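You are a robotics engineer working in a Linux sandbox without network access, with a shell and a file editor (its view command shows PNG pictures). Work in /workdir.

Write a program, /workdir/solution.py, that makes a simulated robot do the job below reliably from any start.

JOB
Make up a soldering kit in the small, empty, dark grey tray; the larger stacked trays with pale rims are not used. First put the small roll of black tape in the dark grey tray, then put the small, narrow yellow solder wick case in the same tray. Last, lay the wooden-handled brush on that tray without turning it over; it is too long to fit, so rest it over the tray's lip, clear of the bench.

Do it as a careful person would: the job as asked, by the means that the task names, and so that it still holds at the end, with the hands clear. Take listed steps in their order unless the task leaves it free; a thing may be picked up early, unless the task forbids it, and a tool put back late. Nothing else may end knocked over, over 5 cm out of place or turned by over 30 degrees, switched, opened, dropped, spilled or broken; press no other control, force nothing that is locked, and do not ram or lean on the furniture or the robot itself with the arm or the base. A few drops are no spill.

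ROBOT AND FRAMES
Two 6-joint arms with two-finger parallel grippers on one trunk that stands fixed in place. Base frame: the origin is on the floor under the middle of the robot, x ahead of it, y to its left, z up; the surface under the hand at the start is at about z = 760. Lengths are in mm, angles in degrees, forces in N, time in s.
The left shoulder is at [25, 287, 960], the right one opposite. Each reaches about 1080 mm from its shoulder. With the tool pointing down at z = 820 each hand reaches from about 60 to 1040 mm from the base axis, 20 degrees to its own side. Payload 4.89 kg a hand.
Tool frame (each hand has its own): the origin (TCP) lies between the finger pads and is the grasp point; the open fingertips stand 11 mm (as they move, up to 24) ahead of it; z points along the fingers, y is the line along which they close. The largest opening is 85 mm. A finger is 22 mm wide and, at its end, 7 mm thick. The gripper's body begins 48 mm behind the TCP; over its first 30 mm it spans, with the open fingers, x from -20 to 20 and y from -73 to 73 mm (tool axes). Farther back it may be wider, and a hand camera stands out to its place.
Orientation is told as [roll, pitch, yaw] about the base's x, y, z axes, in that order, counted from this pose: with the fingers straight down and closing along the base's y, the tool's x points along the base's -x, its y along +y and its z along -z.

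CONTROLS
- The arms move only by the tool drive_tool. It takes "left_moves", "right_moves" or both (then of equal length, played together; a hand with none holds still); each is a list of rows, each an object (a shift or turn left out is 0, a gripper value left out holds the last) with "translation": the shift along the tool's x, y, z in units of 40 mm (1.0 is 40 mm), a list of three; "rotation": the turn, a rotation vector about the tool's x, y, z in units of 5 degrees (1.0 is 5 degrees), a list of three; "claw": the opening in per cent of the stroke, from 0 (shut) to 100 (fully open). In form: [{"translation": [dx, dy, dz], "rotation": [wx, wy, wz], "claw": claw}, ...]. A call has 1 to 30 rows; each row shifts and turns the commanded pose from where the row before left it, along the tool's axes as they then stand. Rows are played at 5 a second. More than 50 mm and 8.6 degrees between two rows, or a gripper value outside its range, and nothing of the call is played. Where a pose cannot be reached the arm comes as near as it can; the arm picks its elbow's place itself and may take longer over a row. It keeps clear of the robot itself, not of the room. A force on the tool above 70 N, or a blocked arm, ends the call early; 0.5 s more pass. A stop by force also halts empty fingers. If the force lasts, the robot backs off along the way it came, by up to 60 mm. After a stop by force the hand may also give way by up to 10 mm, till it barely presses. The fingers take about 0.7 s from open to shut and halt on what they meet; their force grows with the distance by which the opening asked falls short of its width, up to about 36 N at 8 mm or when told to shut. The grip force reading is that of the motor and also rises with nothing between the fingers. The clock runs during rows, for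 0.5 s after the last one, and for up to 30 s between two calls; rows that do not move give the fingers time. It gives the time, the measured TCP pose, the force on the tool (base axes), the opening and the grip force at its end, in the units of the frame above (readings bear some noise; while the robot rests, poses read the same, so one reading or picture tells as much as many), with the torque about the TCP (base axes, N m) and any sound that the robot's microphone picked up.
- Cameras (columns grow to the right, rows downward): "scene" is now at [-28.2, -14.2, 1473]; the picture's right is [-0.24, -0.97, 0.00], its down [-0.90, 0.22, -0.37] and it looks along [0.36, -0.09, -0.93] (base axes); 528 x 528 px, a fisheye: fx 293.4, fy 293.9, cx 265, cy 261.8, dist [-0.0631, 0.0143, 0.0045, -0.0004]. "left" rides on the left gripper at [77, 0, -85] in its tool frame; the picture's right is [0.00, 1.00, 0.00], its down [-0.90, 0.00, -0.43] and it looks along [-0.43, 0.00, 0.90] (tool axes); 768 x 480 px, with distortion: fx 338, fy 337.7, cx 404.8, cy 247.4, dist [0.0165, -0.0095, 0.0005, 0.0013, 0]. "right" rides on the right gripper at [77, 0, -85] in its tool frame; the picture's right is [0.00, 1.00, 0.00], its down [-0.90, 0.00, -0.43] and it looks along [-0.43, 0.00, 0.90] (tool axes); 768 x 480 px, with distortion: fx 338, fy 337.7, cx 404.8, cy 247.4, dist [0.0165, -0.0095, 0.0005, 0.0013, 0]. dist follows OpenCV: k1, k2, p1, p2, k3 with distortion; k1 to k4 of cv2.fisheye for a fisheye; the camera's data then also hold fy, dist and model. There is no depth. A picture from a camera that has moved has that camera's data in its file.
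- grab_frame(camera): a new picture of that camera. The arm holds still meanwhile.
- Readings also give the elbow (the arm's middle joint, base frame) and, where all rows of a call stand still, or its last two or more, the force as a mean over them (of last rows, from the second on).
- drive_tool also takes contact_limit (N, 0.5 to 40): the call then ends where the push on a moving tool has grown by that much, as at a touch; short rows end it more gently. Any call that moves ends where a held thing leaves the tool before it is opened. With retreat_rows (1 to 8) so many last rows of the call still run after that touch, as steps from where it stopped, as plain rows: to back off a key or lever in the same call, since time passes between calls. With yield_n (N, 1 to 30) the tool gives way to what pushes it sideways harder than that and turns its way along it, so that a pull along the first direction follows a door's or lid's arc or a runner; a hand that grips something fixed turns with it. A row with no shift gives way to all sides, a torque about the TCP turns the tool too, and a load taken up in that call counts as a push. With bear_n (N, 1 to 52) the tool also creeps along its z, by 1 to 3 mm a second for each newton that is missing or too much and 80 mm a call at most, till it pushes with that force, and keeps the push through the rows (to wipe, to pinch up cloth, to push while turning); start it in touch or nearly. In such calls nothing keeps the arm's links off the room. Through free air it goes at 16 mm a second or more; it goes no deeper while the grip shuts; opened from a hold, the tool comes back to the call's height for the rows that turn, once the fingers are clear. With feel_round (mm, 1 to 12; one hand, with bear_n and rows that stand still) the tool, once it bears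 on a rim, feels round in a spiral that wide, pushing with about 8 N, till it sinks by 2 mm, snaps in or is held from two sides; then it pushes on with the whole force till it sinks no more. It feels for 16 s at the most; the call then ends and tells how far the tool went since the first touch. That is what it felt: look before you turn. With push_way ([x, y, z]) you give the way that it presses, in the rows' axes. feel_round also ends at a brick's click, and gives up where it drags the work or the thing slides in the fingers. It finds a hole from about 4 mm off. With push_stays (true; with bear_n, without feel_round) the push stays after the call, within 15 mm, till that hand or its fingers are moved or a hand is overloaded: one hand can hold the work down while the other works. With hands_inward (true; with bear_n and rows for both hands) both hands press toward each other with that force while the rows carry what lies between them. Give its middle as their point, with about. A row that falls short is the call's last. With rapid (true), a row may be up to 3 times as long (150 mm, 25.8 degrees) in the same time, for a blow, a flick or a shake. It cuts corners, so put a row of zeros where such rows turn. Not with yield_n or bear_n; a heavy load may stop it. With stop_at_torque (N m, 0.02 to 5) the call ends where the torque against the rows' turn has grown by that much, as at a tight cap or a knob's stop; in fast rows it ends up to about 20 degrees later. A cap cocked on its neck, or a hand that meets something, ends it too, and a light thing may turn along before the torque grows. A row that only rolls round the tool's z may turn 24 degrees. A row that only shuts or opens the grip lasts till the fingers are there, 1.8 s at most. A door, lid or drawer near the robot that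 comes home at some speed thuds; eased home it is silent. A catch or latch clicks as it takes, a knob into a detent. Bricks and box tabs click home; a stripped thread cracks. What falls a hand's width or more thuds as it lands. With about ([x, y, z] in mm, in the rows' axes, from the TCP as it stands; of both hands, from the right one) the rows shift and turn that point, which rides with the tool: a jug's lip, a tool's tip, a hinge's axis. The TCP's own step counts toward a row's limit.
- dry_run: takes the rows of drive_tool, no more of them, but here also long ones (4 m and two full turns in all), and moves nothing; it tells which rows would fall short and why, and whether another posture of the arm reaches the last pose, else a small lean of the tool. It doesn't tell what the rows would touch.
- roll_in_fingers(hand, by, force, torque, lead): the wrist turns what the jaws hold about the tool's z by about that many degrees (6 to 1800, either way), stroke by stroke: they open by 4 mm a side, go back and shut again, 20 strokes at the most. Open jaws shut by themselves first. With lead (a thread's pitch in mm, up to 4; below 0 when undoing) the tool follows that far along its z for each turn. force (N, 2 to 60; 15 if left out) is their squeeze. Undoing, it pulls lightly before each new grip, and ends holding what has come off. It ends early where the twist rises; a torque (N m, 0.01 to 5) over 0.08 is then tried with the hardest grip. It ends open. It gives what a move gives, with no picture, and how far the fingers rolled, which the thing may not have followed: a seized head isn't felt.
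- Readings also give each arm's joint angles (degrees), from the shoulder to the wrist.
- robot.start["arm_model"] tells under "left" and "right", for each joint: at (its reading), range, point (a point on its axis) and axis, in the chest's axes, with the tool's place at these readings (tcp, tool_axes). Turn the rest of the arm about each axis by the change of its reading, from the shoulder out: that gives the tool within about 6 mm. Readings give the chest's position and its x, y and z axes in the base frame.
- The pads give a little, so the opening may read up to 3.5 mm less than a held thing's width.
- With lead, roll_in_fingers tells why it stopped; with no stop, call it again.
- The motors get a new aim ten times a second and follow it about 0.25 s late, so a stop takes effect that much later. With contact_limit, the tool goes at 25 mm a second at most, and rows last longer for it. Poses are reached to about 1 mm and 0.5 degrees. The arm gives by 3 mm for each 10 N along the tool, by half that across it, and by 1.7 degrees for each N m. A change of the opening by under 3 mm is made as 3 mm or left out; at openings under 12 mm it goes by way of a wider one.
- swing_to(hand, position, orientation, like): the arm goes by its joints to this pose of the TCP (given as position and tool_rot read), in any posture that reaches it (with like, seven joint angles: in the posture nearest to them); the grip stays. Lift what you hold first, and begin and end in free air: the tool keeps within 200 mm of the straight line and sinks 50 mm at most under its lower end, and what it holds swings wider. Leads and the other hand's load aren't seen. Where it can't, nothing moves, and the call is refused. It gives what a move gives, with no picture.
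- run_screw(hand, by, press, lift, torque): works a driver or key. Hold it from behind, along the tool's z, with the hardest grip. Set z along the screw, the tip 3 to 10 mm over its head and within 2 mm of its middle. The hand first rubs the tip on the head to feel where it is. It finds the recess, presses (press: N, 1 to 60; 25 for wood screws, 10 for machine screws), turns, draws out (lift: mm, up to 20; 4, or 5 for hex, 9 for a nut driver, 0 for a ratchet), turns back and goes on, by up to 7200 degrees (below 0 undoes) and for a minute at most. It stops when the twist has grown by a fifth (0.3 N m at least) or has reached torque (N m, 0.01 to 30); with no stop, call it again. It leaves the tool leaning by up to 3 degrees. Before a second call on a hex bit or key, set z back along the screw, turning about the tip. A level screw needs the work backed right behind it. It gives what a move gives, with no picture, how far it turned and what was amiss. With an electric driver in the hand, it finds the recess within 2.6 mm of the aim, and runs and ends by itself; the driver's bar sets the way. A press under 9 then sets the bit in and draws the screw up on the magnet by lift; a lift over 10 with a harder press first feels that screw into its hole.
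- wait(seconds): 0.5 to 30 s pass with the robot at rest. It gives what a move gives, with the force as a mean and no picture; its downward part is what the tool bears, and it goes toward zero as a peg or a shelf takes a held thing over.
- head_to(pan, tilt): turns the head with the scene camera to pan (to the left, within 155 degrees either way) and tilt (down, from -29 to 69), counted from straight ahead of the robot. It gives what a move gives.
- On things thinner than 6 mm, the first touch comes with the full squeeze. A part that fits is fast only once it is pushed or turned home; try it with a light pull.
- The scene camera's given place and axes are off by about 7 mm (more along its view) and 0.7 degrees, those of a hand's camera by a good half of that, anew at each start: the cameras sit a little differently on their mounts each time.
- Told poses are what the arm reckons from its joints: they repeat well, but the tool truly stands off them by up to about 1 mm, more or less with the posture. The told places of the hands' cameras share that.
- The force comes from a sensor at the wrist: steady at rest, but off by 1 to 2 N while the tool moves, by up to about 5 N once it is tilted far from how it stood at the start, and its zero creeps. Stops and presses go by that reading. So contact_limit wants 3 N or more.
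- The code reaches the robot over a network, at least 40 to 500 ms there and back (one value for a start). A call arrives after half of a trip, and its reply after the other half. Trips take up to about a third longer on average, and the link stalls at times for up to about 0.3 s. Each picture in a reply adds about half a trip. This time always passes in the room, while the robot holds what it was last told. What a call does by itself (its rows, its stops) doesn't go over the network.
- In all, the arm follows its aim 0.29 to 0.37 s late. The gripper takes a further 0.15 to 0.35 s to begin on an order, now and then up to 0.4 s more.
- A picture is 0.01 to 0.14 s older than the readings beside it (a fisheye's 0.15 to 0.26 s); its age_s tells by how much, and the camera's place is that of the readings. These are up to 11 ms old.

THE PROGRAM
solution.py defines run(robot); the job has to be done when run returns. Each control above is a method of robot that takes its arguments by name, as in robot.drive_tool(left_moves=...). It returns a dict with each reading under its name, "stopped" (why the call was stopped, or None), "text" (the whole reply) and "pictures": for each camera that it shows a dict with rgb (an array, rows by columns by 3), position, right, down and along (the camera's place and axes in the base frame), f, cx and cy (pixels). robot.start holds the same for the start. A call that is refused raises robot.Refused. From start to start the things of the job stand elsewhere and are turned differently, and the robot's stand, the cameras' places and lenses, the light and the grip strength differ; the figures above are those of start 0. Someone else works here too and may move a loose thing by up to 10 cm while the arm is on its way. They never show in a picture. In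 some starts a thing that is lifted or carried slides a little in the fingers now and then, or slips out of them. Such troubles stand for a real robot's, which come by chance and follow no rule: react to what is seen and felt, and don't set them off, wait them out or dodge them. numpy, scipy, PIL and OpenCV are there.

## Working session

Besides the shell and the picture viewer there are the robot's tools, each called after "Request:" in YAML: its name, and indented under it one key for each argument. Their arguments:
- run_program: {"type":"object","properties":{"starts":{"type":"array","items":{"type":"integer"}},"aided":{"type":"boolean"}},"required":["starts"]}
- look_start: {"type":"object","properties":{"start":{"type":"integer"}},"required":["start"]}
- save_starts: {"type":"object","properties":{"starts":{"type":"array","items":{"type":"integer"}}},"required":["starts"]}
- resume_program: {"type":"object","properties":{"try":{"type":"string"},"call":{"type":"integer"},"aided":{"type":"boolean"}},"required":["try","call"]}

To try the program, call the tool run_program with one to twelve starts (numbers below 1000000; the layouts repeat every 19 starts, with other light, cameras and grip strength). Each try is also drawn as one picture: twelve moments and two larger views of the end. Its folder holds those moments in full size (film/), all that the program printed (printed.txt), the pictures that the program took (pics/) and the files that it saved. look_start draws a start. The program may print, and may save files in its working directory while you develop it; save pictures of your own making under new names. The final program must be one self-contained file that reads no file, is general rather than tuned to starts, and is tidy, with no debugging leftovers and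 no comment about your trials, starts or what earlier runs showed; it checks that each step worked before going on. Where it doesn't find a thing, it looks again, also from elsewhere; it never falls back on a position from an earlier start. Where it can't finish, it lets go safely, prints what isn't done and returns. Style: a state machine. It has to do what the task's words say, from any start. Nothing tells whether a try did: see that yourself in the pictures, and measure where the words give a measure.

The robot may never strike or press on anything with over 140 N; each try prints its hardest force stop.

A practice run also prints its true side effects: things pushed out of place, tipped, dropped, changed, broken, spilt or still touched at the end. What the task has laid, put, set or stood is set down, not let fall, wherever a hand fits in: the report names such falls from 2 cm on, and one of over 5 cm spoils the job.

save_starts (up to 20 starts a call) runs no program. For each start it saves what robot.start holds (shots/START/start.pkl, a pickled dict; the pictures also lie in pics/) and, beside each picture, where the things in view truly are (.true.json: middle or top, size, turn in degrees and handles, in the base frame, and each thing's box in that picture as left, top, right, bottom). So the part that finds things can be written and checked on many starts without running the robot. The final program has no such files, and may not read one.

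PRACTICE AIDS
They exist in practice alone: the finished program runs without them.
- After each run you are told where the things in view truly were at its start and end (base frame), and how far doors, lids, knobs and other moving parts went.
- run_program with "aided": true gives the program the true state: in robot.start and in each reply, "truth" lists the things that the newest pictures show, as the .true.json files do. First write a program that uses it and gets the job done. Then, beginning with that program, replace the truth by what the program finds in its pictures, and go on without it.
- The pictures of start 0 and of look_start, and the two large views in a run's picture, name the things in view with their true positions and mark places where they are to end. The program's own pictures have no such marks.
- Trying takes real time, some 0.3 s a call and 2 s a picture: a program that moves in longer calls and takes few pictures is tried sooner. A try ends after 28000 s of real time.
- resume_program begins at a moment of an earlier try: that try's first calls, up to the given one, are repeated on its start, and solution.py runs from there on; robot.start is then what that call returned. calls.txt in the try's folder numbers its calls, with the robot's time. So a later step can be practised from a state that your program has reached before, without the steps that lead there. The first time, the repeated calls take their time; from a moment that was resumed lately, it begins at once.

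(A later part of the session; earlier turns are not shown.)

Request:
run_program:
  starts: [3,7,8,16,10,6,19,12]
  aided: true

```text
start 3: the program ran to its end; ended at 103 s after 68 calls; force stops 0; side effects: none; picture: runs/003_start3/film.png
truly, at the start (base frame, mm): insulating tape roll middle [461.0, -475.0, 768.0], turned -64.0 degrees; salvage tray top [528.0, -91.0, 764.0], turned 65.0 degrees; solder wick case middle [460.0, -315.0, 764.0], turned -114.0 degrees; dusting brush middle [458.0, 85.0, 766.0], turned 143.0 degrees; salvage tray middle [528.0, -91.0, 768.0], turned 65.0 degrees; flux carton middle [676.0, 185.0, 782.0], turned 82.0 degrees; rosin lid middle [663.0, -122.0, 803.0], turned 90.0 degrees; rosin pot middle [663.0, -122.0, 779.0], turned 90.0 degrees; gel pen middle [807.0, 201.0, 815.0], turned 84.0 degrees; coin buzzer middle [678.0, -137.0, 762.0], turned 90.0 degrees; ballpoint pen middle [819.0, 207.0, 827.0], turned 89.0 degrees; pen cup middle [801.0, 214.0, 790.0], turned 90.0 degrees; glue carton middle [685.0, 293.0, 781.0], turned 85.0 degrees; steel pick middle [934.0, -7.0, 820.0], turned 88.0 degrees; pocket screwdriver middle [962.0, 59.0, 841.0], turned 90.0 degrees; spudger middle [957.0, 18.0, 832.0], turned 69.0 degrees
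truly, at the end (base frame, mm): insulating tape roll middle [524.0, -57.0, 772.0], turned -100.0 degrees; salvage tray top [529.0, -90.0, 764.0], turned 64.0 degrees; solder wick case middle [501.0, -106.0, 768.0], turned -116.0 degrees; dusting brush middle [544.0, -97.0, 781.0], turned -116.0 degrees; salvage tray middle [529.0, -90.0, 768.0], turned 64.0 degrees; rosin lid middle [663.0, -122.0, 803.0], turned 90.0 degrees; rosin pot middle [663.0, -122.0, 779.0], turned 90.0 degrees; coin buzzer middle [678.0, -137.0, 762.0], turned 90.0 degrees; flux carton middle [676.0, 185.0, 782.0], turned 82.0 degrees; video cord middle [400.0, -717.0, 850.0]; mini computer middle [510.0, -632.0, 779.0], turned 90.0 degrees; pull tab middle [895.0, -65.0, 760.0], turned 90.0 degrees; gel pen middle [807.0, 201.0, 815.0], turned 84.0 degrees; ballpoint pen middle [819.0, 207.0, 827.0], turned 89.0 degrees
truly, parts that move: multimeter dial turns from 0 (shut) to 180 (open) degrees: 0 at the start, 0 to 0 on the way, 0 at the end
0), ('solder', [501.0, -106.0, 768.0], -116.0, 0), ('dustin', [458.0, 85.0, 766.0], 143.0, 0), ('salvag', [529.0, -90.0, 768.0], 64.0, 0)]
move [458.  85. 791.] -37.0 -> 79.1 [457.2, 84.3, 790.0] [0.0, 0.0, -37.3] F [-0.3, -0.1, 0.7] gap 36.0 0.0 
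move [458.  85. 785.] -37.0 -> 81.1 [458.4, 85.4, 785.4] [0.0, -0.1, -36.8] F [-0.2, -0.3, 0.7] gap 36.0 0.0 
grip 0 -> 82.8 [458.3, 85.3, 785.4] [0.0, 0.0, -36.8] F [-0.5, -0.4, 0.6] gap 18.0 37.9 
move [458.  85. 850.] -37.0 -> 84.6 [458.6, 84.5, 850.6] [0.0, -0.1, -36.8] F [-0.3, -0.1, -0.5] gap 18.0 37.9 
  PIC 17 lifted [('insula', [524.0, -57.0, 772.0], -100.0, 0), ('solder', [501.0, -106.0, 768.0], -116.0, 0), ('dustin', [458.0, 84.0, 831.0], 143.0, 0), ('salvag', [529.0, -90.0, 768.0], 64.0, 0)]
move [543.4 -97.  850. ] 64.0 -> 88.3 [542.1, -97.6, 849.5] [0.2, 0.2, 63.5] F [-0.6, 0.1, -0.1] gap 18.0 38.1 
  PIC 18 carried [('insula', [524.0, -57.0, 772.0], -100.0, 0), ('solder', [501.0, -106.0, 768.0], -116.0, 0), ('dustin', [542.0, -98.0, 830.0], -117.0, 0), ('salvag', [529.0, -90.0, 768.0], 64.0, 0)]
move [543.4 -97.  825. ] 64.0 -> 89.7 [543.5, -96.5, 824.8] [-0.3, 0.0, 64.0] F [-0.6, -0.2, 0.3] gap 18.0 37.6 
  PIC 19 preplace [('insula', [524.0, -57.0, 772.0], -100.0, 0), ('solder', [501.0, -106.0, 768.0], -116.0, 0), ('dustin', [544.0, -96.0, 805.0], -116.0, 1), ('salvag', [529.0, -90.0, 768.0], 64.0, 0)]
move [543.4 -97.  806. ] 64.0 -> 91.8 [543.6, -96.7, 805.6] [0.5, -0.2, 64.0] F [-0.6, -0.2, 0.5] gap 18.0 37.5 
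move [543.4 -97.  797. ] 64.0 -> 94.5 [543.7, -97.0, 801.3] [0.2, 0.1, 64.0] F [-0.2, -0.4, 1.4] gap 18.0 38.3 stopped in row 10 (left hand): the force on the tool changed by as much as 
grip 28 -> 95.9 [543.7, -96.9, 801.3] [0.2, 0.1, 64.0] F [0.0, -0.4, 0.5] gap 28.0 0.1 
move [543.4 -97.  830. ] 64.0 -> 97.2 [542.6, -97.1, 830.3] [-0.3, -0.1, 64.0] F [-0.2, -0.3, -0.1] gap 28.0 0.1 
move [529. -90. 920.] 64.0 -> 99.2 [529.0, -89.6, 920.0] [0.0, 0.2, 64.0] F [0.0, -0.5, -0.3] gap 85.2 0.0 
  PIC 20 check [('insula', [524.0, -57.0, 772.0], -100.0, 0), ('solder', [501.0, -106.0, 768.0], -116.0, 0), ('dustin', [544.0, -97.0, 781.0], -116.0, 1), ('salvag', [529.0, -90.0, 768.0], 64.0, 0)]
move [529. -90. 980.] 0.0 -> 102.2 [528.9, -90.2, 980.1] [-0.1, 0.0, 0.0] F [0.0, -0.3, 0.0] gap 85.2 0.0 
  PIC 21 final [('insula', [524.0, -57.0, 772.0], -100.0, 0), ('solder', [501.0, -106.0, 768.0], -116.0, 0), ('dustin', [544.0, -97.0, 781.0], -116.0, 1), ('salvag', [529.0, -90.0, 768.0], 64.0, 0)]

start 7: the program ran to its end; ended at 102 s after 68 calls; force stops 0; side effects: none; picture: runs/003_start7/film.png
truly, at the start (base frame, mm): insulating tape roll middle [495.0, -497.0, 768.0], turned -32.0 degrees; salvage tray top [546.0, -289.0, 764.0], turned 140.0 degrees; solder wick case middle [612.0, -112.0, 764.0], turned 87.0 degrees; dusting brush middle [576.0, 380.0, 766.0], turned 115.0 degrees; salvage tray middle [546.0, -289.0, 768.0], turned 140.0 degrees; flux carton middle [676.0, 135.0, 782.0], turned 82.0 degrees; mini computer middle [510.0, -682.0, 779.0], turned 90.0 degrees; gel pen middle [807.0, 151.0, 815.0], turned 84.0 degrees; rosin lid middle [663.0, -172.0, 803.0], turned 90.0 degrees; ballpoint pen middle [819.0, 157.0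, 827.0], turned 89.0 degrees; glue carton middle [685.0, 243.0, 781.0], turned 85.0 degrees; pen cup middle [801.0, 164.0, 790.0], turned 90.0 degrees; foam-lined tray middle [730.0, -548.0, 766.0], turned 97.0 degrees; rosin pot middle [663.0, -172.0, 779.0], turned 90.0 degrees; foam-lined tray middle [753.0, -546.0, 778.0], turned 94.0 degrees; monitor middle [485.0, -890.0, 974.0], turned 90.0 degrees
truly, at the end (base frame, mm): insulating tape roll middle [578.0, -292.0, 772.0], turned 17.0 degrees; salvage tray top [546.0, -289.0, 764.0], turned 140.0 degrees; solder wick case middle [536.0, -257.0, 768.0], turned -40.0 degrees; dusting brush middle [537.0, -302.0, 781.0], turned 140.0 degrees; salvage tray middle [546.0, -289.0, 768.0], turned 140.0 degrees; rosin lid middle [663.0, -172.0, 803.0], turned 90.0 degrees; rosin pot middle [663.0, -172.0, 779.0], turned 90.0 degrees; coin buzzer middle [678.0, -187.0, 762.0], turned 90.0 degrees; foam-lined tray middle [730.0, -548.0, 766.0], turned 97.0 degrees; foam-lined tray middle [753.0, -546.0, 778.0], turned 94.0 degrees; tissue middle [947.0, -218.0, 824.0], its own corners [[1001.0, -198.0, 766.0], [1029.0, -229.0, 837.0], [899.0, -278.0, 848.0], [862.0, -205.0, 813.0]], 61% lying open; mini computer middle [510.0, -682.0, 779.0], turned 90.0 degrees; gasket box middle [935.0, -353.0, 773.0], turned 107.0 degrees; video cord middle [400.0, -767.0, 850.0]; pull tab middle [895.0, -115.0, 760.0], turned 90.0 degrees
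truly, parts that move: multimeter dial turns from 0 (shut) to 180 (open) degrees: 0 at the start, 0 to 0 on the way, 0 at the end; parts box lid turns from 0 (shut) to 175 (open) degrees: -0 at the start, -0 to -0 on the way, -0 at the end
 -40.0, 0), ('dustin', [576.0, 380.0, 766.0], 115.0, 0), ('salvag', [546.0, -289.0, 768.0], 140.0, 0)]
move [576. 380. 791.] -65.0 -> 75.3 [575.7, 379.6, 791.5] [-0.2, 0.0, -65.1] F [0.6, 0.0, 0.8] gap 36.4 0.1 
move [576. 380. 785.] -65.0 -> 77.5 [576.1, 380.7, 785.0] [0.2, 0.3, -64.5] F [1.1, 0.0, 0.5] gap 36.4 0.0 
grip 0 -> 79.1 [576.1, 380.7, 785.0] [0.2, 0.3, -64.5] F [1.1, 0.1, 0.8] gap 17.9 29.2 
move [576. 380. 850.] -65.0 -> 80.9 [575.8, 380.1, 849.6] [-0.2, 0.0, -65.0] F [0.1, -0.6, 0.1] gap 17.9 28.2 
  PIC 17 lifted [('insula', [578.0, -292.0, 772.0], 17.0, 0), ('solder', [536.0, -257.0, 768.0], -40.0, 0), ('dustin', [576.0, 380.0, 831.0], 115.0, 1), ('salvag', [546.0, -289.0, 768.0], 140.0, 0)]
move [ 535.7 -301.3  850. ] -40.0 -> 87.8 [531.9, -300.9, 851.1] [0.2, -0.2, -40.2] F [1.0, -0.4, 0.2] gap 17.9 28.5 
  PIC 18 carried [('insula', [578.0, -292.0, 772.0], 17.0, 0), ('solder', [536.0, -257.0, 768.0], -40.0, 0), ('dustin', [533.0, -301.0, 832.0], 140.0, 1), ('salvag', [546.0, -289.0, 768.0], 140.0, 0)]
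move [ 535.7 -301.3  825. ] -40.0 -> 89.2 [536.2, -301.7, 824.7] [0.2, -0.2, -40.1] F [0.6, -0.6, 0.8] gap 17.9 28.7 
  PIC 19 preplace [('insula', [578.0, -292.0, 772.0], 17.0, 0), ('solder', [536.0, -257.0, 768.0], -40.0, 0), ('dustin', [537.0, -302.0, 806.0], 140.0, 0), ('salvag', [546.0, -289.0, 768.0], 140.0, 0)]
move [ 535.7 -301.3  806. ] -40.0 -> 91.2 [536.3, -301.6, 806.6] [0.0, 0.3, -40.1] F [0.9, -0.5, 0.9] gap 17.9 28.4 
move [ 535.7 -301.3  797. ] -40.0 -> 94.5 [535.7, -301.4, 800.7] [-0.4, -0.1, -40.1] F [0.4, 0.0, 2.0] gap 17.9 28.6 stopped in row 13 (left hand): the force on the tool changed by as much as 
grip 28 -> 95.9 [535.7, -301.4, 800.7] [-0.4, -0.1, -40.1] F [0.4, -0.1, 0.7] gap 28.1 0.1 
move [ 535.7 -301.3  830. ] -40.0 -> 97.1 [535.8, -300.9, 829.4] [0.0, 0.1, -39.6] F [0.7, -0.1, 0.1] gap 28.1 0.0 
move [ 546. -289.  920.] -40.0 -> 99.2 [546.2, -288.9, 919.9] [0.0, 0.0, -40.0] F [0.5, -0.4, 0.2] gap 84.8 0.1 
  PIC 20 check [('insula', [578.0, -292.0, 772.0], 17.0, 0), ('solder', [536.0, -257.0, 768.0], -40.0, 0), ('dustin', [537.0, -302.0, 781.0], 140.0, 1), ('salvag', [546.0, -289.0, 768.0], 140.0, 0)]
move [ 546. -289.  980.] 0.0 -> 101.3 [546.0, -289.0, 980.7] [-0.1, -0.3, -0.4] F [0.7, -0.3, -0.2] gap 84.8 0.0 
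  PIC 21 final [('insula', [578.0, -292.0, 772.0], 17.0, 0), ('solder', [536.0, -257.0, 768.0], -40.0, 0), ('dustin', [537.0, -302.0, 781.0], 140.0, 1), ('salvag', [546.0, -289.0, 768.0], 140.0, 0)]

start 8: the program ran to its end; ended at 100 s after 68 calls; force stops 0; side effects: none; picture: runs/003_start8/film.png
truly, at the start (base frame, mm): insulating tape roll middle [556.0, -188.0, 768.0], turned 121.0 degrees; salvage tray top [416.0, -80.0, 764.0], turned 101.0 degrees; solder wick case middle [633.0, -62.0, 764.0], turned -17.0 degrees; dusting brush middle [518.0, 275.0, 766.0], turned 49.0 degrees; salvage tray middle [416.0, -80.0, 768.0], turned 101.0 degrees; flux carton middle [676.0, 185.0, 782.0], turned 82.0 degrees; ballpoint pen middle [819.0, 207.0, 827.0], turned 89.0 degrees; gel pen middle [807.0, 201.0, 815.0], turned 84.0 degrees; glue carton middle [685.0, 293.0, 781.0], turned 85.0 degrees; pen cup middle [801.0, 214.0, 790.0], turned 90.0 degrees; red test lead middle [834.0, 316.0, 821.0]; multimeter dial middle [715.0, 476.0, 926.0], turned to 0.0 degrees (shut 0.0, open 180.0); black test lead middle [792.0, 390.0, 832.0]; multimeter middle [711.0, 476.0, 908.0], turned 89.0 degrees; soldering tip cleaner middle [759.0, 400.0, 788.0], turned 72.0 degrees; six-lobe screwdriver middle [968.0, 170.0, 858.0], turned 90.0 degrees
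truly, at the end (base frame, mm): insulating tape roll middle [440.0, -103.0, 772.0], turned 132.0 degrees; salvage tray top [416.0, -80.0, 764.0], turned 101.0 degrees; solder wick case middle [428.0, -48.0, 768.0], turned -79.0 degrees; dusting brush middle [401.0, -82.0, 781.0], turned -79.0 degrees; salvage tray middle [416.0, -80.0, 768.0], turned 101.0 degrees; rosin lid middle [663.0, -122.0, 803.0], turned 90.0 degrees; rosin pot middle [663.0, -122.0, 779.0], turned 90.0 degrees; coin buzzer middle [678.0, -137.0, 762.0], turned 90.0 degrees; video cord middle [400.0, -717.0, 850.0]; mini computer middle [510.0, -632.0, 779.0], turned 90.0 degrees; flux carton middle [676.0, 185.0, 782.0], turned 82.0 degrees
truly, parts that move: multimeter dial turns from 0 (shut) to 180 (open) degrees: 0 at the start, 0 to 0 on the way, 0 at the end
.0], 132.0, 0), ('solder', [428.0, -48.0, 768.0], -79.0, 0), ('dustin', [518.0, 275.0, 766.0], 49.0, 0), ('salvag', [416.0, -80.0, 768.0], 101.0, 0)]
move [518. 275. 791.] 49.0 -> 75.4 [517.2, 275.0, 791.6] [0.0, 0.0, 48.8] F [0.1, 0.2, 0.5] gap 36.5 0.1 
move [518. 275. 785.] 49.0 -> 77.7 [518.4, 275.4, 785.0] [0.0, 0.0, 48.8] F [0.2, 0.3, 0.6] gap 36.5 0.3 
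grip 0 -> 79.3 [518.8, 275.4, 785.1] [0.2, 0.1, 49.2] F [0.0, 0.0, 0.3] gap 17.9 41.5 
move [518. 275. 850.] 49.0 -> 81.2 [518.1, 274.3, 850.2] [0.1, 0.0, 48.7] F [0.0, 0.0, -0.4] gap 17.9 41.8 
  PIC 17 lifted [('insula', [440.0, -103.0, 772.0], 132.0, 0), ('solder', [428.0, -48.0, 768.0], -79.0, 0), ('dustin', [518.0, 274.0, 831.0], 49.0, 0), ('salvag', [416.0, -80.0, 768.0], 101.0, 0)]
move [400.3 -83.1 850. ] -79.0 -> 85.5 [400.9, -82.9, 849.9] [-0.1, 0.0, -79.0] F [0.2, 0.1, -0.1] gap 17.9 41.1 
  PIC 18 carried [('insula', [440.0, -103.0, 772.0], 132.0, 0), ('solder', [428.0, -48.0, 768.0], -79.0, 0), ('dustin', [401.0, -81.0, 831.0], -79.0, 0), ('salvag', [416.0, -80.0, 768.0], 101.0, 0)]
move [400.3 -83.1 825. ] -79.0 -> 86.9 [400.9, -83.0, 825.2] [-0.1, 0.0, -78.9] F [-0.2, -0.2, 0.3] gap 17.9 42.2 
  PIC 19 preplace [('insula', [440.0, -103.0, 772.0], 132.0, 0), ('solder', [428.0, -48.0, 768.0], -79.0, 0), ('dustin', [401.0, -82.0, 806.0], -79.0, 0), ('salvag', [416.0, -80.0, 768.0], 101.0, 0)]
move [400.3 -83.1 806. ] -79.0 -> 89.1 [400.2, -83.0, 806.1] [0.3, -0.2, -78.9] F [0.0, -0.1, 0.3] gap 17.9 41.0 
move [400.3 -83.1 797. ] -79.0 -> 92.1 [400.4, -83.0, 801.1] [0.3, -0.1, -78.9] F [0.3, 0.1, 1.0] gap 17.9 41.9 stopped in row 12 (left hand): the force on the tool changed by as much as 
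grip 28 -> 93.5 [400.4, -83.0, 801.1] [0.3, -0.1, -78.9] F [0.1, 0.3, 0.3] gap 28.0 0.0 
move [400.3 -83.1 830. ] -79.0 -> 94.8 [400.1, -83.0, 829.7] [-0.1, 0.1, -78.9] F [0.4, -0.2, -0.5] gap 28.0 0.1 
move [416. -80. 920.] -79.0 -> 96.9 [416.5, -80.4, 919.8] [-0.1, 0.0, -78.9] F [0.4, 0.0, -0.5] gap 85.1 0.0 
  PIC 20 check [('insula', [440.0, -103.0, 772.0], 132.0, 0), ('solder', [428.0, -48.0, 768.0], -79.0, 0), ('dustin', [401.0, -82.0, 781.0], -79.0, 1), ('salvag', [416.0, -80.0, 768.0], 101.0, 0)]
move [416. -80. 980.] 0.0 -> 100.0 [416.0, -80.0, 979.8] [0.0, -0.1, -0.2] F [-0.1, 0.4, -0.6] gap 85.1 0.0 
  PIC 21 final [('insula', [440.0, -103.0, 772.0], 132.0, 0), ('solder', [428.0, -48.0, 768.0], -79.0, 0), ('dustin', [401.0, -82.0, 781.0], -79.0, 1), ('salvag', [416.0, -80.0, 768.0], 101.0, 0)]

start 16: the program ran to its end; ended at 107 s after 68 calls; force stops 0; side effects: none; picture: runs/003_start16/film.png
truly, at the start (base frame, mm): insulating tape roll middle [586.0, -379.0, 768.0], turned 160.0 degrees; salvage tray top [445.0, 111.0, 764.0], turned -155.0 degrees; solder wick case middle [410.0, -277.0, 764.0], turned 139.0 degrees; dusting brush middle [393.0, 447.0, 766.0], turned 98.0 degrees; salvage tray middle [445.0, 111.0, 768.0], turned -155.0 degrees; multimeter dial middle [715.0, 526.0, 926.0], turned to 0.0 degrees (shut 0.0, open 180.0); multimeter middle [711.0, 526.0, 908.0], turned 89.0 degrees; glue carton middle [685.0, 343.0, 781.0], turned 85.0 degrees; black test lead middle [792.0, 440.0, 832.0]; parts cabinet middle [713.0, 556.0, 827.0], turned 89.0 degrees; flux carton middle [676.0, 235.0, 782.0], turned 82.0 degrees; soldering tip cleaner middle [759.0, 450.0, 788.0], turned 72.0 degrees; red test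 lead middle [834.0, 366.0, 821.0]; ballpoint pen middle [819.0, 257.0, 827.0], turned 89.0 degrees; gel pen middle [807.0, 251.0, 815.0], turned 84.0 degrees; pen cup middle [801.0, 264.0, 790.0], turned 90.0 degrees
truly, at the end (base frame, mm): insulating tape roll middle [463.0, 140.0, 772.0], turned 95.0 degrees; salvage tray top [446.0, 112.0, 764.0], turned -155.0 degrees; solder wick case middle [413.0, 117.0, 768.0], turned -155.0 degrees; dusting brush middle [452.0, 98.0, 781.0], turned -155.0 degrees; salvage tray middle [446.0, 112.0, 768.0], turned -155.0 degrees; flux carton middle [676.0, 235.0, 782.0], turned 82.0 degrees; rosin lid middle [663.0, -72.0, 803.0], turned 90.0 degrees; rosin pot middle [663.0, -72.0, 779.0], turned 90.0 degrees; video cord middle [400.0, -667.0, 850.0]; coin buzzer middle [678.0, -87.0, 762.0], turned 90.0 degrees; glue carton middle [685.0, 343.0, 781.0], turned 85.0 degrees; mini computer middle [510.0, -582.0, 779.0], turned 90.0 degrees; monitor middle [485.0, -790.0, 974.0], turned 90.0 degrees; gel pen middle [807.0, 251.0, 815.0], turned 84.0 degrees; ballpoint pen middle [819.0, 257.0, 827.0], turned 89.0 degrees; pen cup middle [801.0, 264.0, 790.0], turned 90.0 degrees
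truly, parts that move: multimeter dial turns from 0 (shut) to 180 (open) degrees: 0 at the start, 0 to 0 on the way, 0 at the end
0, 0), ('solder', [413.0, 117.0, 768.0], -155.0, 0), ('dustin', [393.0, 447.0, 766.0], 98.0, 0), ('salvag', [446.0, 112.0, 768.0], -155.0, 0)]
move [393. 447. 791.] -82.0 -> 83.3 [392.9, 447.6, 790.8] [0.0, 0.4, -82.0] F [-0.1, -0.1, 0.2] gap 35.6 0.2 
move [393. 447. 785.] -82.0 -> 85.3 [392.6, 446.5, 785.4] [-0.1, -0.1, -82.0] F [0.1, -0.3, 0.2] gap 35.6 0.0 
grip 0 -> 86.8 [392.7, 446.5, 785.5] [0.0, -0.2, -82.0] F [0.0, -0.3, 0.2] gap 18.2 25.5 
move [393. 447. 850.] -82.0 -> 88.6 [393.2, 447.0, 849.9] [0.0, -0.2, -82.0] F [-0.1, -0.4, -1.1] gap 18.2 25.5 
  PIC 17 lifted [('insula', [463.0, 140.0, 772.0], 95.0, 0), ('solder', [413.0, 117.0, 768.0], -155.0, 0), ('dustin', [393.0, 448.0, 831.0], 98.0, 0), ('salvag', [446.0, 112.0, 768.0], -155.0, 0)]
move [452.8  97.5 850. ] 25.0 -> 92.8 [453.1, 97.4, 848.3] [0.2, -0.2, 25.0] F [-0.1, 0.1, -0.4] gap 18.2 25.8 
  PIC 18 carried [('insula', [463.0, 140.0, 772.0], 95.0, 0), ('solder', [413.0, 117.0, 768.0], -155.0, 0), ('dustin', [452.0, 97.0, 829.0], -155.0, 0), ('salvag', [446.0, 112.0, 768.0], -155.0, 0)]
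move [452.8  97.5 825. ] 25.0 -> 94.2 [452.8, 97.6, 825.1] [-0.2, 0.0, 24.9] F [-0.2, -0.4, 0.3] gap 18.2 25.4 
  PIC 19 preplace [('insula', [463.0, 140.0, 772.0], 95.0, 0), ('solder', [413.0, 117.0, 768.0], -155.0, 0), ('dustin', [452.0, 97.0, 806.0], -155.0, 0), ('salvag', [446.0, 112.0, 768.0], -155.0, 0)]
move [452.8  97.5 806. ] 25.0 -> 96.4 [452.9, 97.8, 806.5] [-0.2, 0.0, 24.9] F [-0.1, -0.6, 0.1] gap 18.2 25.8 
move [452.8  97.5 797. ] 25.0 -> 99.5 [452.5, 98.0, 800.3] [0.2, -0.3, 24.9] F [-0.1, -0.5, 1.1] gap 18.2 26.0 stopped in row 12 (left hand): the force on the tool changed by as much as 
grip 28 -> 100.9 [452.5, 98.0, 800.4] [0.2, -0.3, 24.9] F [-0.2, -0.4, 0.2] gap 28.1 0.0 
move [452.8  97.5 830. ] 25.0 -> 102.1 [453.2, 97.5, 830.0] [-0.1, 0.3, 25.4] F [-0.3, -0.2, -0.7] gap 28.1 0.1 
move [446. 112. 920.] 25.0 -> 104.1 [445.5, 111.7, 919.8] [0.2, -0.1, 24.9] F [-0.1, -0.4, -0.5] gap 85.1 0.0 
  PIC 20 check [('insula', [463.0, 140.0, 772.0], 95.0, 0), ('solder', [413.0, 117.0, 768.0], -155.0, 0), ('dustin', [452.0, 98.0, 781.0], -155.0, 1), ('salvag', [446.0, 112.0, 768.0], -155.0, 0)]
move [446. 112. 980.] 0.0 -> 106.1 [446.6, 112.5, 980.2] [0.0, 0.2, 0.0] F [0.2, 0.2, -0.5] gap 85.1 0.1 
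  PIC 21 final [('insula', [463.0, 140.0, 772.0], 95.0, 0), ('solder', [413.0, 117.0, 768.0], -155.0, 0), ('dustin', [452.0, 98.0, 781.0], -155.0, 1), ('salvag', [446.0, 112.0, 768.0], -155.0, 0)]

start 10: the program ran to its end; ended at 108 s after 78 calls; force stops 0; side effects: none; picture: runs/003_start10/film.png
truly, at the start (base frame, mm): insulating tape roll middle [510.0, -501.0, 768.0], turned -177.0 degrees; salvage tray top [439.0, -286.0, 764.0], turned -120.0 degrees; solder wick case middle [577.0, -276.0, 764.0], turned 146.0 degrees; dusting brush middle [616.0, 17.0, 766.0], turned -19.0 degrees; salvage tray middle [439.0, -286.0, 768.0], turned -120.0 degrees; video cord middle [400.0, -767.0, 850.0]; mini computer middle [510.0, -682.0, 779.0], turned 90.0 degrees; monitor middle [485.0, -890.0, 974.0], turned 90.0 degrees; rosin lid middle [663.0, -172.0, 803.0], turned 90.0 degrees; flux carton middle [676.0, 135.0, 782.0], turned 82.0 degrees; rosin pot middle [663.0, -172.0, 779.0], turned 90.0 degrees; coin buzzer middle [678.0, -187.0, 762.0], turned 90.0 degrees; gel pen middle [807.0, 151.0, 815.0], turned 84.0 degrees; ballpoint pen middle [819.0, 157.0, 827.0], turned 89.0 degrees; glue carton middle [685.0, 243.0, 781.0], turned 85.0 degrees; pen cup middle [801.0, 164.0, 790.0], turned 90.0 degrees
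truly, at the end (base frame, mm): insulating tape roll middle [437.0, -254.0, 772.0], turned 152.0 degrees; salvage tray top [439.0, -286.0, 764.0], turned -120.0 degrees; solder wick case middle [409.0, -302.0, 768.0], turned -120.0 degrees; dusting brush middle [453.0, -294.0, 781.0], turned 60.0 degrees; salvage tray middle [439.0, -286.0, 768.0], turned -120.0 degrees; rosin lid middle [663.0, -172.0, 803.0], turned 90.0 degrees; rosin pot middle [663.0, -172.0, 779.0], turned 90.0 degrees; coin buzzer middle [678.0, -187.0, 762.0], turned 90.0 degrees; mini computer middle [510.0, -682.0, 779.0], turned 90.0 degrees; video cord middle [400.0, -767.0, 850.0]; foam-lined tray middle [730.0, -548.0, 766.0], turned 97.0 degrees
truly, parts that move: multimeter dial turns from 0 (shut) to 180 (open) degrees: 0 at the start, 0 to 0 on the way, 0 at the end
.0, 0), ('dustin', [536.0, 53.0, 766.0], -24.0, 0), ('salvag', [439.0, -286.0, 768.0], -120.0, 0)]
move [536.  53. 791.] -24.0 -> 85.7 [536.1, 52.9, 790.3] [0.0, -0.1, -23.8] F [-0.2, -0.1, 0.1] gap 36.1 0.1 
move [536.  53. 785.] -24.0 -> 87.7 [536.0, 53.0, 785.4] [0.0, -0.1, -23.8] F [0.3, -0.2, -0.1] gap 36.1 0.2 
grip 0 -> 89.2 [536.0, 53.1, 785.5] [0.0, 0.0, -23.8] F [0.3, 0.0, -0.1] gap 17.9 21.3 
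move [536.  53. 850.] -24.0 -> 91.0 [535.6, 53.3, 849.1] [0.0, -0.1, -24.3] F [-0.1, -0.4, -0.6] gap 17.9 21.7 
  PIC 20 lifted [('insula', [437.0, -254.0, 772.0], 152.0, 0), ('solder', [409.0, -301.0, 768.0], -120.0, 0), ('dustin', [535.0, 53.0, 830.0], -24.0, 0), ('salvag', [439.0, -286.0, 768.0], -120.0, 0)]
move [ 452.9 -294.   850. ] 60.0 -> 94.9 [453.0, -294.0, 850.0] [-0.1, 0.0, 60.0] F [0.1, 0.0, -0.4] gap 17.9 21.8 
  PIC 21 carried [('insula', [437.0, -254.0, 772.0], 152.0, 0), ('solder', [409.0, -301.0, 768.0], -120.0, 0), ('dustin', [452.0, -294.0, 831.0], 60.0, 0), ('salvag', [439.0, -286.0, 768.0], -120.0, 0)]
move [ 452.9 -294.   825. ] 60.0 -> 96.2 [453.1, -293.9, 825.3] [0.0, 0.1, 59.9] F [0.8, 0.2, -0.2] gap 17.9 22.1 
  PIC 22 preplace [('insula', [437.0, -254.0, 772.0], 152.0, 0), ('solder', [409.0, -301.0, 768.0], -120.0, 0), ('dustin', [452.0, -294.0, 806.0], 60.0, 0), ('salvag', [439.0, -286.0, 768.0], -120.0, 0)]
move [ 452.9 -294.   806. ] 60.0 -> 98.1 [453.2, -294.1, 805.8] [0.0, 0.1, 59.9] F [0.4, -0.2, -0.5] gap 17.9 21.6 
move [ 452.9 -294.   797. ] 60.0 -> 101.0 [453.3, -294.2, 800.2] [0.1, -0.1, 60.3] F [0.1, 0.0, 1.2] gap 17.9 22.0 stopped in row 12 (left hand): the force on the tool changed by as much as 
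grip 28 -> 102.4 [453.3, -294.2, 800.2] [0.1, -0.1, 60.3] F [-0.2, 0.0, 0.0] gap 28.5 0.1 
move [ 452.9 -294.   830. ] 60.0 -> 103.6 [452.7, -294.1, 829.6] [0.1, -0.1, 59.8] F [0.2, 0.3, -0.8] gap 28.5 0.0 
move [ 439. -286.  920.] 60.0 -> 105.6 [438.7, -285.3, 920.2] [0.0, -0.1, 60.0] F [0.0, 0.1, -0.6] gap 85.1 0.0 
  PIC 23 check [('insula', [437.0, -254.0, 772.0], 152.0, 0), ('solder', [409.0, -302.0, 768.0], -120.0, 0), ('dustin', [453.0, -294.0, 781.0], 60.0, 1), ('salvag', [439.0, -286.0, 768.0], -120.0, 0)]
move [ 439. -286.  980.] 0.0 -> 108.1 [439.1, -286.2, 980.6] [-0.2, -0.2, 0.0] F [-0.1, 0.5, -0.6] gap 85.1 0.1 
  PIC 24 final [('insula', [437.0, -254.0, 772.0], 152.0, 0), ('solder', [409.0, -302.0, 768.0], -120.0, 0), ('dustin', [453.0, -294.0, 781.0], 60.0, 1), ('salvag', [439.0, -286.0, 768.0], -120.0, 0)]

start 6: the program ran to its end; ended at 92 s after 68 calls; force stops 0; side effects: none; picture: runs/003_start6/film.png
truly, at the start (base frame, mm): insulating tape roll middle [525.0, -298.0, 768.0], turned -112.0 degrees; salvage tray top [450.0, -123.0, 764.0], turned -154.0 degrees; solder wick case middle [556.0, -194.0, 764.0], turned -87.0 degrees; dusting brush middle [513.0, 44.0, 766.0], turned 55.0 degrees; salvage tray middle [450.0, -123.0, 768.0], turned -154.0 degrees; flux carton middle [626.0, 185.0, 782.0], turned 82.0 degrees; rosin lid middle [613.0, -122.0, 803.0], turned 90.0 degrees; gel pen middle [757.0, 201.0, 815.0], turned 84.0 degrees; ballpoint pen middle [769.0, 207.0, 827.0], turned 89.0 degrees; foam-lined tray middle [680.0, -498.0, 766.0], turned 97.0 degrees; foam-lined tray middle [703.0, -496.0, 778.0], turned 94.0 degrees; glue carton middle [635.0, 293.0, 781.0], turned 85.0 degrees; rosin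 pot middle [613.0, -122.0, 779.0], turned 90.0 degrees; pen cup middle [751.0, 214.0, 790.0], turned 90.0 degrees; mini computer middle [460.0, -632.0, 779.0], turned 90.0 degrees; coin buzzer middle [628.0, -137.0, 762.0], turned 90.0 degrees
truly, at the end (base frame, mm): insulating tape roll middle [467.0, -96.0, 772.0], turned -175.0 degrees; salvage tray top [451.0, -122.0, 764.0], turned -154.0 degrees; solder wick case middle [419.0, -118.0, 768.0], turned 26.0 degrees; dusting brush middle [459.0, -136.0, 781.0], turned 26.0 degrees; salvage tray middle [451.0, -122.0, 768.0], turned -154.0 degrees; rosin lid middle [613.0, -122.0, 803.0], turned 90.0 degrees; rosin pot middle [613.0, -122.0, 779.0], turned 90.0 degrees; coin buzzer middle [628.0, -137.0, 762.0], turned 90.0 degrees; mini computer middle [460.0, -632.0, 779.0], turned 90.0 degrees; flux carton middle [626.0, 185.0, 782.0], turned 82.0 degrees; video cord middle [350.0, -717.0, 850.0]
truly, parts that move: multimeter dial turns from 0 (shut) to 180 (open) degrees: 0 at the start, 0 to 0 on the way, 0 at the end
r', [419.0, -118.0, 768.0], 26.0, 0), ('dustin', [513.0, 44.0, 766.0], 55.0, 0), ('salvag', [451.0, -122.0, 768.0], -154.0, 0)]
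move [513.  44. 791.] 55.0 -> 71.8 [513.7, 44.0, 790.1] [0.0, -0.2, 55.0] F [-0.1, 0.2, -0.1] gap 36.0 0.0 
move [513.  44. 785.] 55.0 -> 73.8 [512.8, 43.8, 785.7] [0.3, 0.2, 55.0] F [-0.1, 1.1, 0.2] gap 36.0 0.1 
grip 0 -> 75.3 [512.9, 43.8, 785.7] [0.3, 0.2, 55.0] F [-0.1, 0.9, 0.1] gap 18.0 26.6 
move [513.  44. 850.] 55.0 -> 77.1 [512.3, 44.0, 849.9] [-0.2, -0.2, 55.0] F [-0.1, 0.1, -0.4] gap 18.0 26.2 
  PIC 17 lifted [('insula', [467.0, -96.0, 772.0], -175.0, 0), ('solder', [419.0, -118.0, 768.0], 26.0, 0), ('dustin', [513.0, 44.0, 830.0], 55.0, 1), ('salvag', [451.0, -122.0, 768.0], -154.0, 0)]
move [ 458.  -136.4  850. ] 26.0 -> 79.6 [457.7, -136.8, 850.2] [-0.2, 0.1, 26.2] F [0.0, 0.3, 0.1] gap 18.0 26.7 
  PIC 18 carried [('insula', [467.0, -96.0, 772.0], -175.0, 0), ('solder', [419.0, -118.0, 768.0], 26.0, 0), ('dustin', [458.0, -137.0, 831.0], 26.0, 1), ('salvag', [451.0, -122.0, 768.0], -154.0, 0)]
move [ 458.  -136.4  825. ] 26.0 -> 81.0 [458.8, -136.3, 825.3] [0.2, 0.0, 25.7] F [-0.6, 0.1, 0.0] gap 18.0 27.0 
  PIC 19 preplace [('insula', [467.0, -96.0, 772.0], -175.0, 0), ('solder', [419.0, -118.0, 768.0], 26.0, 0), ('dustin', [459.0, -136.0, 806.0], 26.0, 0), ('salvag', [451.0, -122.0, 768.0], -154.0, 0)]
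move [ 458.  -136.4  806. ] 26.0 -> 82.9 [458.2, -136.5, 805.8] [-0.3, 0.1, 26.2] F [-0.2, 0.6, 0.6] gap 18.0 26.5 
move [ 458.  -136.4  797. ] 26.0 -> 85.5 [458.2, -136.3, 800.9] [-0.1, 0.1, 26.1] F [0.0, 0.4, 0.8] gap 18.0 26.6 stopped in row 10 (left hand): the force on the tool changed by as much as 
grip 28 -> 87.1 [458.3, -136.3, 800.8] [0.0, 0.1, 26.0] F [0.0, 0.1, 0.7] gap 28.1 0.0 
move [ 458.  -136.4  830. ] 26.0 -> 88.2 [457.1, -136.2, 829.6] [0.0, 0.1, 26.0] F [-0.1, 0.6, -0.4] gap 28.1 0.0 
move [ 451. -122.  920.] 26.0 -> 90.2 [451.3, -123.2, 920.3] [0.2, -0.5, 26.0] F [0.5, 0.7, 0.1] gap 84.8 0.1 
  PIC 20 check [('insula', [467.0, -96.0, 772.0], -175.0, 0), ('solder', [419.0, -118.0, 768.0], 26.0, 0), ('dustin', [459.0, -136.0, 781.0], 26.0, 1), ('salvag', [451.0, -122.0, 768.0], -154.0, 0)]
move [ 451. -122.  980.] 0.0 -> 91.9 [450.7, -121.6, 980.0] [-0.2, -0.1, -0.3] F [0.3, 0.4, -0.4] gap 84.8 0.1 
  PIC 21 final [('insula', [467.0, -96.0, 772.0], -175.0, 0), ('solder', [419.0, -118.0, 768.0], 26.0, 0), ('dustin', [459.0, -136.0, 781.0], 26.0, 1), ('salvag', [451.0, -122.0, 768.0], -154.0, 0)]

start 19: the program ran to its end; ended at 110 s after 78 calls; force stops 0; side effects: none; picture: runs/003_start19/film.png
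truly, at the start (base frame, mm): insulating tape roll middle [611.0, -197.0, 768.0], turned -156.0 degrees; salvage tray top [505.0, -97.0, 764.0], turned -114.0 degrees; solder wick case middle [529.0, -350.0, 764.0], turned -68.0 degrees; dusting brush middle [529.0, 337.0, 766.0], turned 47.0 degrees; salvage tray middle [505.0, -97.0, 768.0], turned -114.0 degrees; foam-lined tray middle [753.0, -496.0, 778.0], turned 94.0 degrees; foam-lined tray middle [730.0, -498.0, 766.0], turned 97.0 degrees; flux carton middle [676.0, 185.0, 782.0], turned 82.0 degrees; rosin lid middle [663.0, -122.0, 803.0], turned 90.0 degrees; mouse cord middle [891.0, -502.0, 762.0]; rosin pot middle [663.0, -122.0, 779.0], turned 90.0 degrees; glue carton middle [685.0, 293.0, 781.0], turned 85.0 degrees; gel pen middle [807.0, 201.0, 815.0], turned 84.0 degrees; gasket box middle [935.0, -304.0, 773.0], turned 107.0 degrees; coin buzzer middle [678.0, -137.0, 762.0], turned 90.0 degrees; ballpoint pen middle [819.0, 207.0, 827.0], turned 89.0 degrees
truly, at the end (base frame, mm): insulating tape roll middle [501.0, -66.0, 772.0], turned -180.0 degrees; salvage tray top [505.0, -97.0, 764.0], turned -114.0 degrees; solder wick case middle [477.0, -114.0, 768.0], turned 66.0 degrees; dusting brush middle [519.0, -103.0, 781.0], turned 65.0 degrees; salvage tray middle [505.0, -97.0, 768.0], turned -114.0 degrees; rosin lid middle [663.0, -122.0, 803.0], turned 90.0 degrees; rosin pot middle [663.0, -122.0, 779.0], turned 90.0 degrees; coin buzzer middle [678.0, -137.0, 762.0], turned 90.0 degrees; flux carton middle [676.0, 185.0, 782.0], turned 82.0 degrees; video cord middle [400.0, -717.0, 850.0]; mini computer middle [510.0, -632.0, 779.0], turned 90.0 degrees; pull tab middle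 [895.0, -65.0, 760.0], turned 90.0 degrees
truly, parts that move: multimeter dial turns from 0 (shut) to 180 (open) degrees: 0 at the start, 0 to 0 on the way, 0 at the end; parts box lid turns from 0 (shut) to 175 (open) degrees: -0 at the start, -0 to -0 on the way, -0 at the end
, [477.0, -114.0, 768.0], 66.0, 0), ('dustin', [529.0, 337.0, 766.0], 47.0, 0), ('salvag', [505.0, -97.0, 768.0], -114.0, 0)]
move [529. 337. 791.] 47.0 -> 86.0 [529.6, 337.0, 791.4] [-0.3, 0.3, 46.8] F [-0.2, -0.3, 0.3] gap 36.0 0.2 
move [529. 337. 785.] 47.0 -> 88.1 [528.3, 336.6, 785.2] [0.1, 0.0, 46.8] F [0.2, -0.2, 0.1] gap 36.0 0.0 
grip 0 -> 89.5 [528.4, 336.6, 785.3] [0.1, 0.0, 47.3] F [-0.2, -0.2, 0.6] gap 18.1 26.1 
move [529. 337. 850.] 47.0 -> 91.2 [529.5, 337.1, 849.2] [0.1, 0.0, 46.8] F [0.2, -0.2, -0.4] gap 18.1 26.0 
  PIC 20 lifted [('insula', [501.0, -66.0, 772.0], -180.0, 0), ('solder', [477.0, -114.0, 768.0], 66.0, 0), ('dustin', [530.0, 337.0, 830.0], 46.0, 0), ('salvag', [505.0, -97.0, 768.0], -114.0, 0)]
move [ 519.6 -103.5  850. ] 66.0 -> 95.7 [519.0, -103.7, 850.2] [0.0, -0.2, 66.1] F [-0.3, 0.1, -0.1] gap 18.1 25.4 
  PIC 21 carried [('insula', [501.0, -66.0, 772.0], -180.0, 0), ('solder', [477.0, -114.0, 768.0], 66.0, 0), ('dustin', [519.0, -103.0, 831.0], 66.0, 0), ('salvag', [505.0, -97.0, 768.0], -114.0, 0)]
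move [ 519.6 -103.5  825. ] 66.0 -> 97.1 [519.5, -103.6, 825.4] [-0.3, 0.2, 66.1] F [-0.4, 0.2, 0.1] gap 18.1 26.2 
  PIC 22 preplace [('insula', [501.0, -66.0, 772.0], -180.0, 0), ('solder', [477.0, -114.0, 768.0], 66.0, 0), ('dustin', [520.0, -103.0, 806.0], 66.0, 1), ('salvag', [505.0, -97.0, 768.0], -114.0, 0)]
move [ 519.6 -103.5  806. ] 66.0 -> 99.1 [519.6, -103.5, 806.2] [0.0, -0.2, 66.1] F [-0.1, -0.3, 0.5] gap 18.1 25.9 
move [ 519.6 -103.5  797. ] 66.0 -> 102.1 [519.7, -103.4, 800.2] [0.4, 0.3, 65.6] F [0.1, 0.0, 1.5] gap 18.1 25.4 stopped in row 12 (left hand): the force on the tool changed by as much as 
grip 28 -> 103.4 [519.7, -103.4, 800.2] [0.4, 0.3, 65.6] F [0.0, -0.4, 0.3] gap 28.0 0.0 
move [ 519.6 -103.5  830. ] 66.0 -> 104.6 [519.9, -103.3, 830.2] [-0.1, -0.2, 66.1] F [0.3, -0.3, -0.1] gap 28.0 0.0 
move [505. -97. 920.] 66.0 -> 106.5 [504.1, -97.1, 919.7] [0.0, 0.0, 66.1] F [0.0, 0.0, -0.3] gap 85.3 0.1 
  PIC 23 check [('insula', [501.0, -66.0, 772.0], -180.0, 0), ('solder', [477.0, -114.0, 768.0], 66.0, 0), ('dustin', [519.0, -103.0, 781.0], 65.0, 1), ('salvag', [505.0, -97.0, 768.0], -114.0, 0)]
move [505. -97. 980.] 0.0 -> 109.2 [505.7, -97.0, 979.7] [-0.2, -0.1, 0.0] F [-0.3, 0.2, -0.1] gap 85.3 0.0 
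  PIC 24 final [('insula', [501.0, -66.0, 772.0], -180.0, 0), ('solder', [477.0, -114.0, 768.0], 66.0, 0), ('dustin', [519.0, -103.0, 781.0], 65.0, 1), ('salvag', [505.0, -97.0, 768.0], -114.0, 0)]

start 12: the program ran to its end; ended at 120 s after 78 calls; force stops 0; side effects: none; picture: runs/003_start12/film.png
truly, at the start (base frame, mm): insulating tape roll middle [507.0, -356.0, 768.0], turned -140.0 degrees; salvage tray top [585.0, -127.0, 764.0], turned 168.0 degrees; solder wick case middle [495.0, -268.0, 764.0], turned 88.0 degrees; dusting brush middle [507.0, 164.0, 766.0], turned 38.0 degrees; salvage tray middle [585.0, -127.0, 768.0], turned 168.0 degrees; mini computer middle [560.0, -632.0, 779.0], turned 90.0 degrees; foam-lined tray middle [780.0, -498.0, 766.0], turned 97.0 degrees; flux carton middle [726.0, 185.0, 782.0], turned 82.0 degrees; foam-lined tray middle [803.0, -496.0, 778.0], turned 94.0 degrees; rosin lid middle [713.0, -122.0, 803.0], turned 90.0 degrees; rosin pot middle [713.0, -122.0, 779.0], turned 90.0 degrees; coin buzzer middle [728.0, -137.0, 762.0], turned 90.0 degrees; glue carton middle [735.0, 293.0, 781.0], turned 85.0 degrees; video cord middle [450.0, -717.0, 850.0]; gel pen middle [857.0, 201.0, 815.0], turned 84.0 degrees; ballpoint pen middle [869.0, 207.0, 827.0], turned 89.0 degrees
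truly, at the end (base frame, mm): insulating tape roll middle [617.0, -115.0, 772.0], turned -63.0 degrees; salvage tray top [587.0, -127.0, 764.0], turned 168.0 degrees; solder wick case middle [563.0, -104.0, 768.0], turned -12.0 degrees; dusting brush middle [584.0, -141.0, 781.0], turned -12.0 degrees; salvage tray middle [587.0, -127.0, 768.0], turned 168.0 degrees; rosin lid middle [713.0, -122.0, 803.0], turned 90.0 degrees; rosin pot middle [713.0, -122.0, 779.0], turned 90.0 degrees; coin buzzer middle [728.0, -137.0, 762.0], turned 90.0 degrees; flux carton middle [726.0, 185.0, 782.0], turned 82.0 degrees; video cord middle [450.0, -717.0, 850.0]; pull tab middle [945.0, -65.0, 760.0], turned 90.0 degrees; mini computer middle [560.0, -632.0, 779.0], turned 90.0 degrees; tissue middle [997.0, -168.0, 824.0], its own corners [[1050.0, -148.0, 766.0], [1079.0, -179.0, 837.0], [949.0, -229.0, 848.0], [912.0, -155.0, 813.0]], 61% lying open
truly, parts that move: multimeter dial turns from 0 (shut) to 180 (open) degrees: 0 at the start, 0 to 0 on the way, 0 at the end
('dustin', [507.0, 164.0, 766.0], 38.0, 0), ('salvag', [587.0, -127.0, 768.0], 168.0, 0)]
move [507. 164. 791.] 38.0 -> 95.6 [507.2, 164.0, 791.6] [-0.1, 0.1, 38.0] F [-0.2, 0.1, 0.2] gap 36.5 0.0 
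move [507. 164. 785.] 38.0 -> 97.9 [507.5, 163.8, 785.1] [-0.1, 0.0, 38.0] F [0.2, -0.3, -0.1] gap 36.5 0.1 
grip 0 -> 99.6 [507.4, 163.8, 785.1] [-0.1, 0.0, 38.0] F [-0.2, -0.4, 0.0] gap 17.9 22.4 
move [507. 164. 850.] 38.0 -> 101.4 [506.8, 164.0, 850.7] [-0.1, 0.1, 38.0] F [0.0, 0.1, -0.8] gap 17.9 23.0 
  PIC 20 lifted [('insula', [617.0, -115.0, 772.0], -63.0, 0), ('solder', [563.0, -104.0, 768.0], -12.0, 0), ('dustin', [506.0, 164.0, 831.0], 38.0, 0), ('salvag', [587.0, -127.0, 768.0], 168.0, 0)]
move [ 583.7 -142.7  850. ] -12.0 -> 105.3 [583.0, -142.0, 847.6] [0.2, 0.1, -12.1] F [-1.0, 0.7, -0.1] gap 17.9 23.0 
  PIC 21 carried [('insula', [617.0, -115.0, 772.0], -63.0, 0), ('solder', [563.0, -104.0, 768.0], -12.0, 0), ('dustin', [583.0, -141.0, 829.0], -12.0, 0), ('salvag', [587.0, -127.0, 768.0], 168.0, 0)]
move [ 583.7 -142.7  825. ] -12.0 -> 106.8 [583.5, -143.5, 825.3] [0.1, 0.1, -12.1] F [-0.4, 0.1, -0.2] gap 17.9 22.8 
  PIC 22 preplace [('insula', [617.0, -115.0, 772.0], -63.0, 0), ('solder', [563.0, -104.0, 768.0], -12.0, 0), ('dustin', [583.0, -142.0, 806.0], -12.0, 0), ('salvag', [587.0, -127.0, 768.0], 168.0, 0)]
move [ 583.7 -142.7  806. ] -12.0 -> 109.2 [584.3, -142.2, 805.4] [0.1, 0.1, -12.1] F [0.0, 0.1, 0.0] gap 17.9 22.8 
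move [ 583.7 -142.7  797. ] -12.0 -> 112.6 [584.5, -142.0, 799.9] [-0.2, -0.4, -12.1] F [0.1, 0.2, 1.1] gap 17.9 22.5 stopped in row 13 (left hand): the force on the tool changed by as much as 
grip 28 -> 114.1 [584.4, -142.0, 799.9] [-0.2, -0.4, -12.1] F [0.0, 0.4, 0.5] gap 28.1 0.2 
move [ 583.7 -142.7  830. ] -12.0 -> 115.5 [583.1, -142.8, 830.2] [0.1, 0.2, -11.6] F [-0.2, 0.3, -0.8] gap 28.1 0.1 
move [ 587. -127.  920.] -12.0 -> 117.6 [586.7, -126.7, 919.6] [0.0, 0.0, -12.0] F [-0.1, -0.1, -0.2] gap 85.1 0.1 
  PIC 23 check [('insula', [617.0, -115.0, 772.0], -63.0, 0), ('solder', [563.0, -104.0, 768.0], -12.0, 0), ('dustin', [584.0, -141.0, 781.0], -12.0, 1), ('salvag', [587.0, -127.0, 768.0], 168.0, 0)]
move [ 587. -127.  980.] 0.0 -> 119.4 [587.4, -127.2, 979.3] [-0.1, -0.2, -0.1] F [-0.1, 0.1, -0.7] gap 85.1 0.0 
  PIC 24 final [('insula', [617.0, -115.0, 772.0], -63.0, 0), ('solder', [563.0, -104.0, 768.0], -12.0, 0), ('dustin', [584.0, -141.0, 781.0], -12.0, 1), ('salvag', [587.0, -127.0, 768.0], 168.0, 0)]
```

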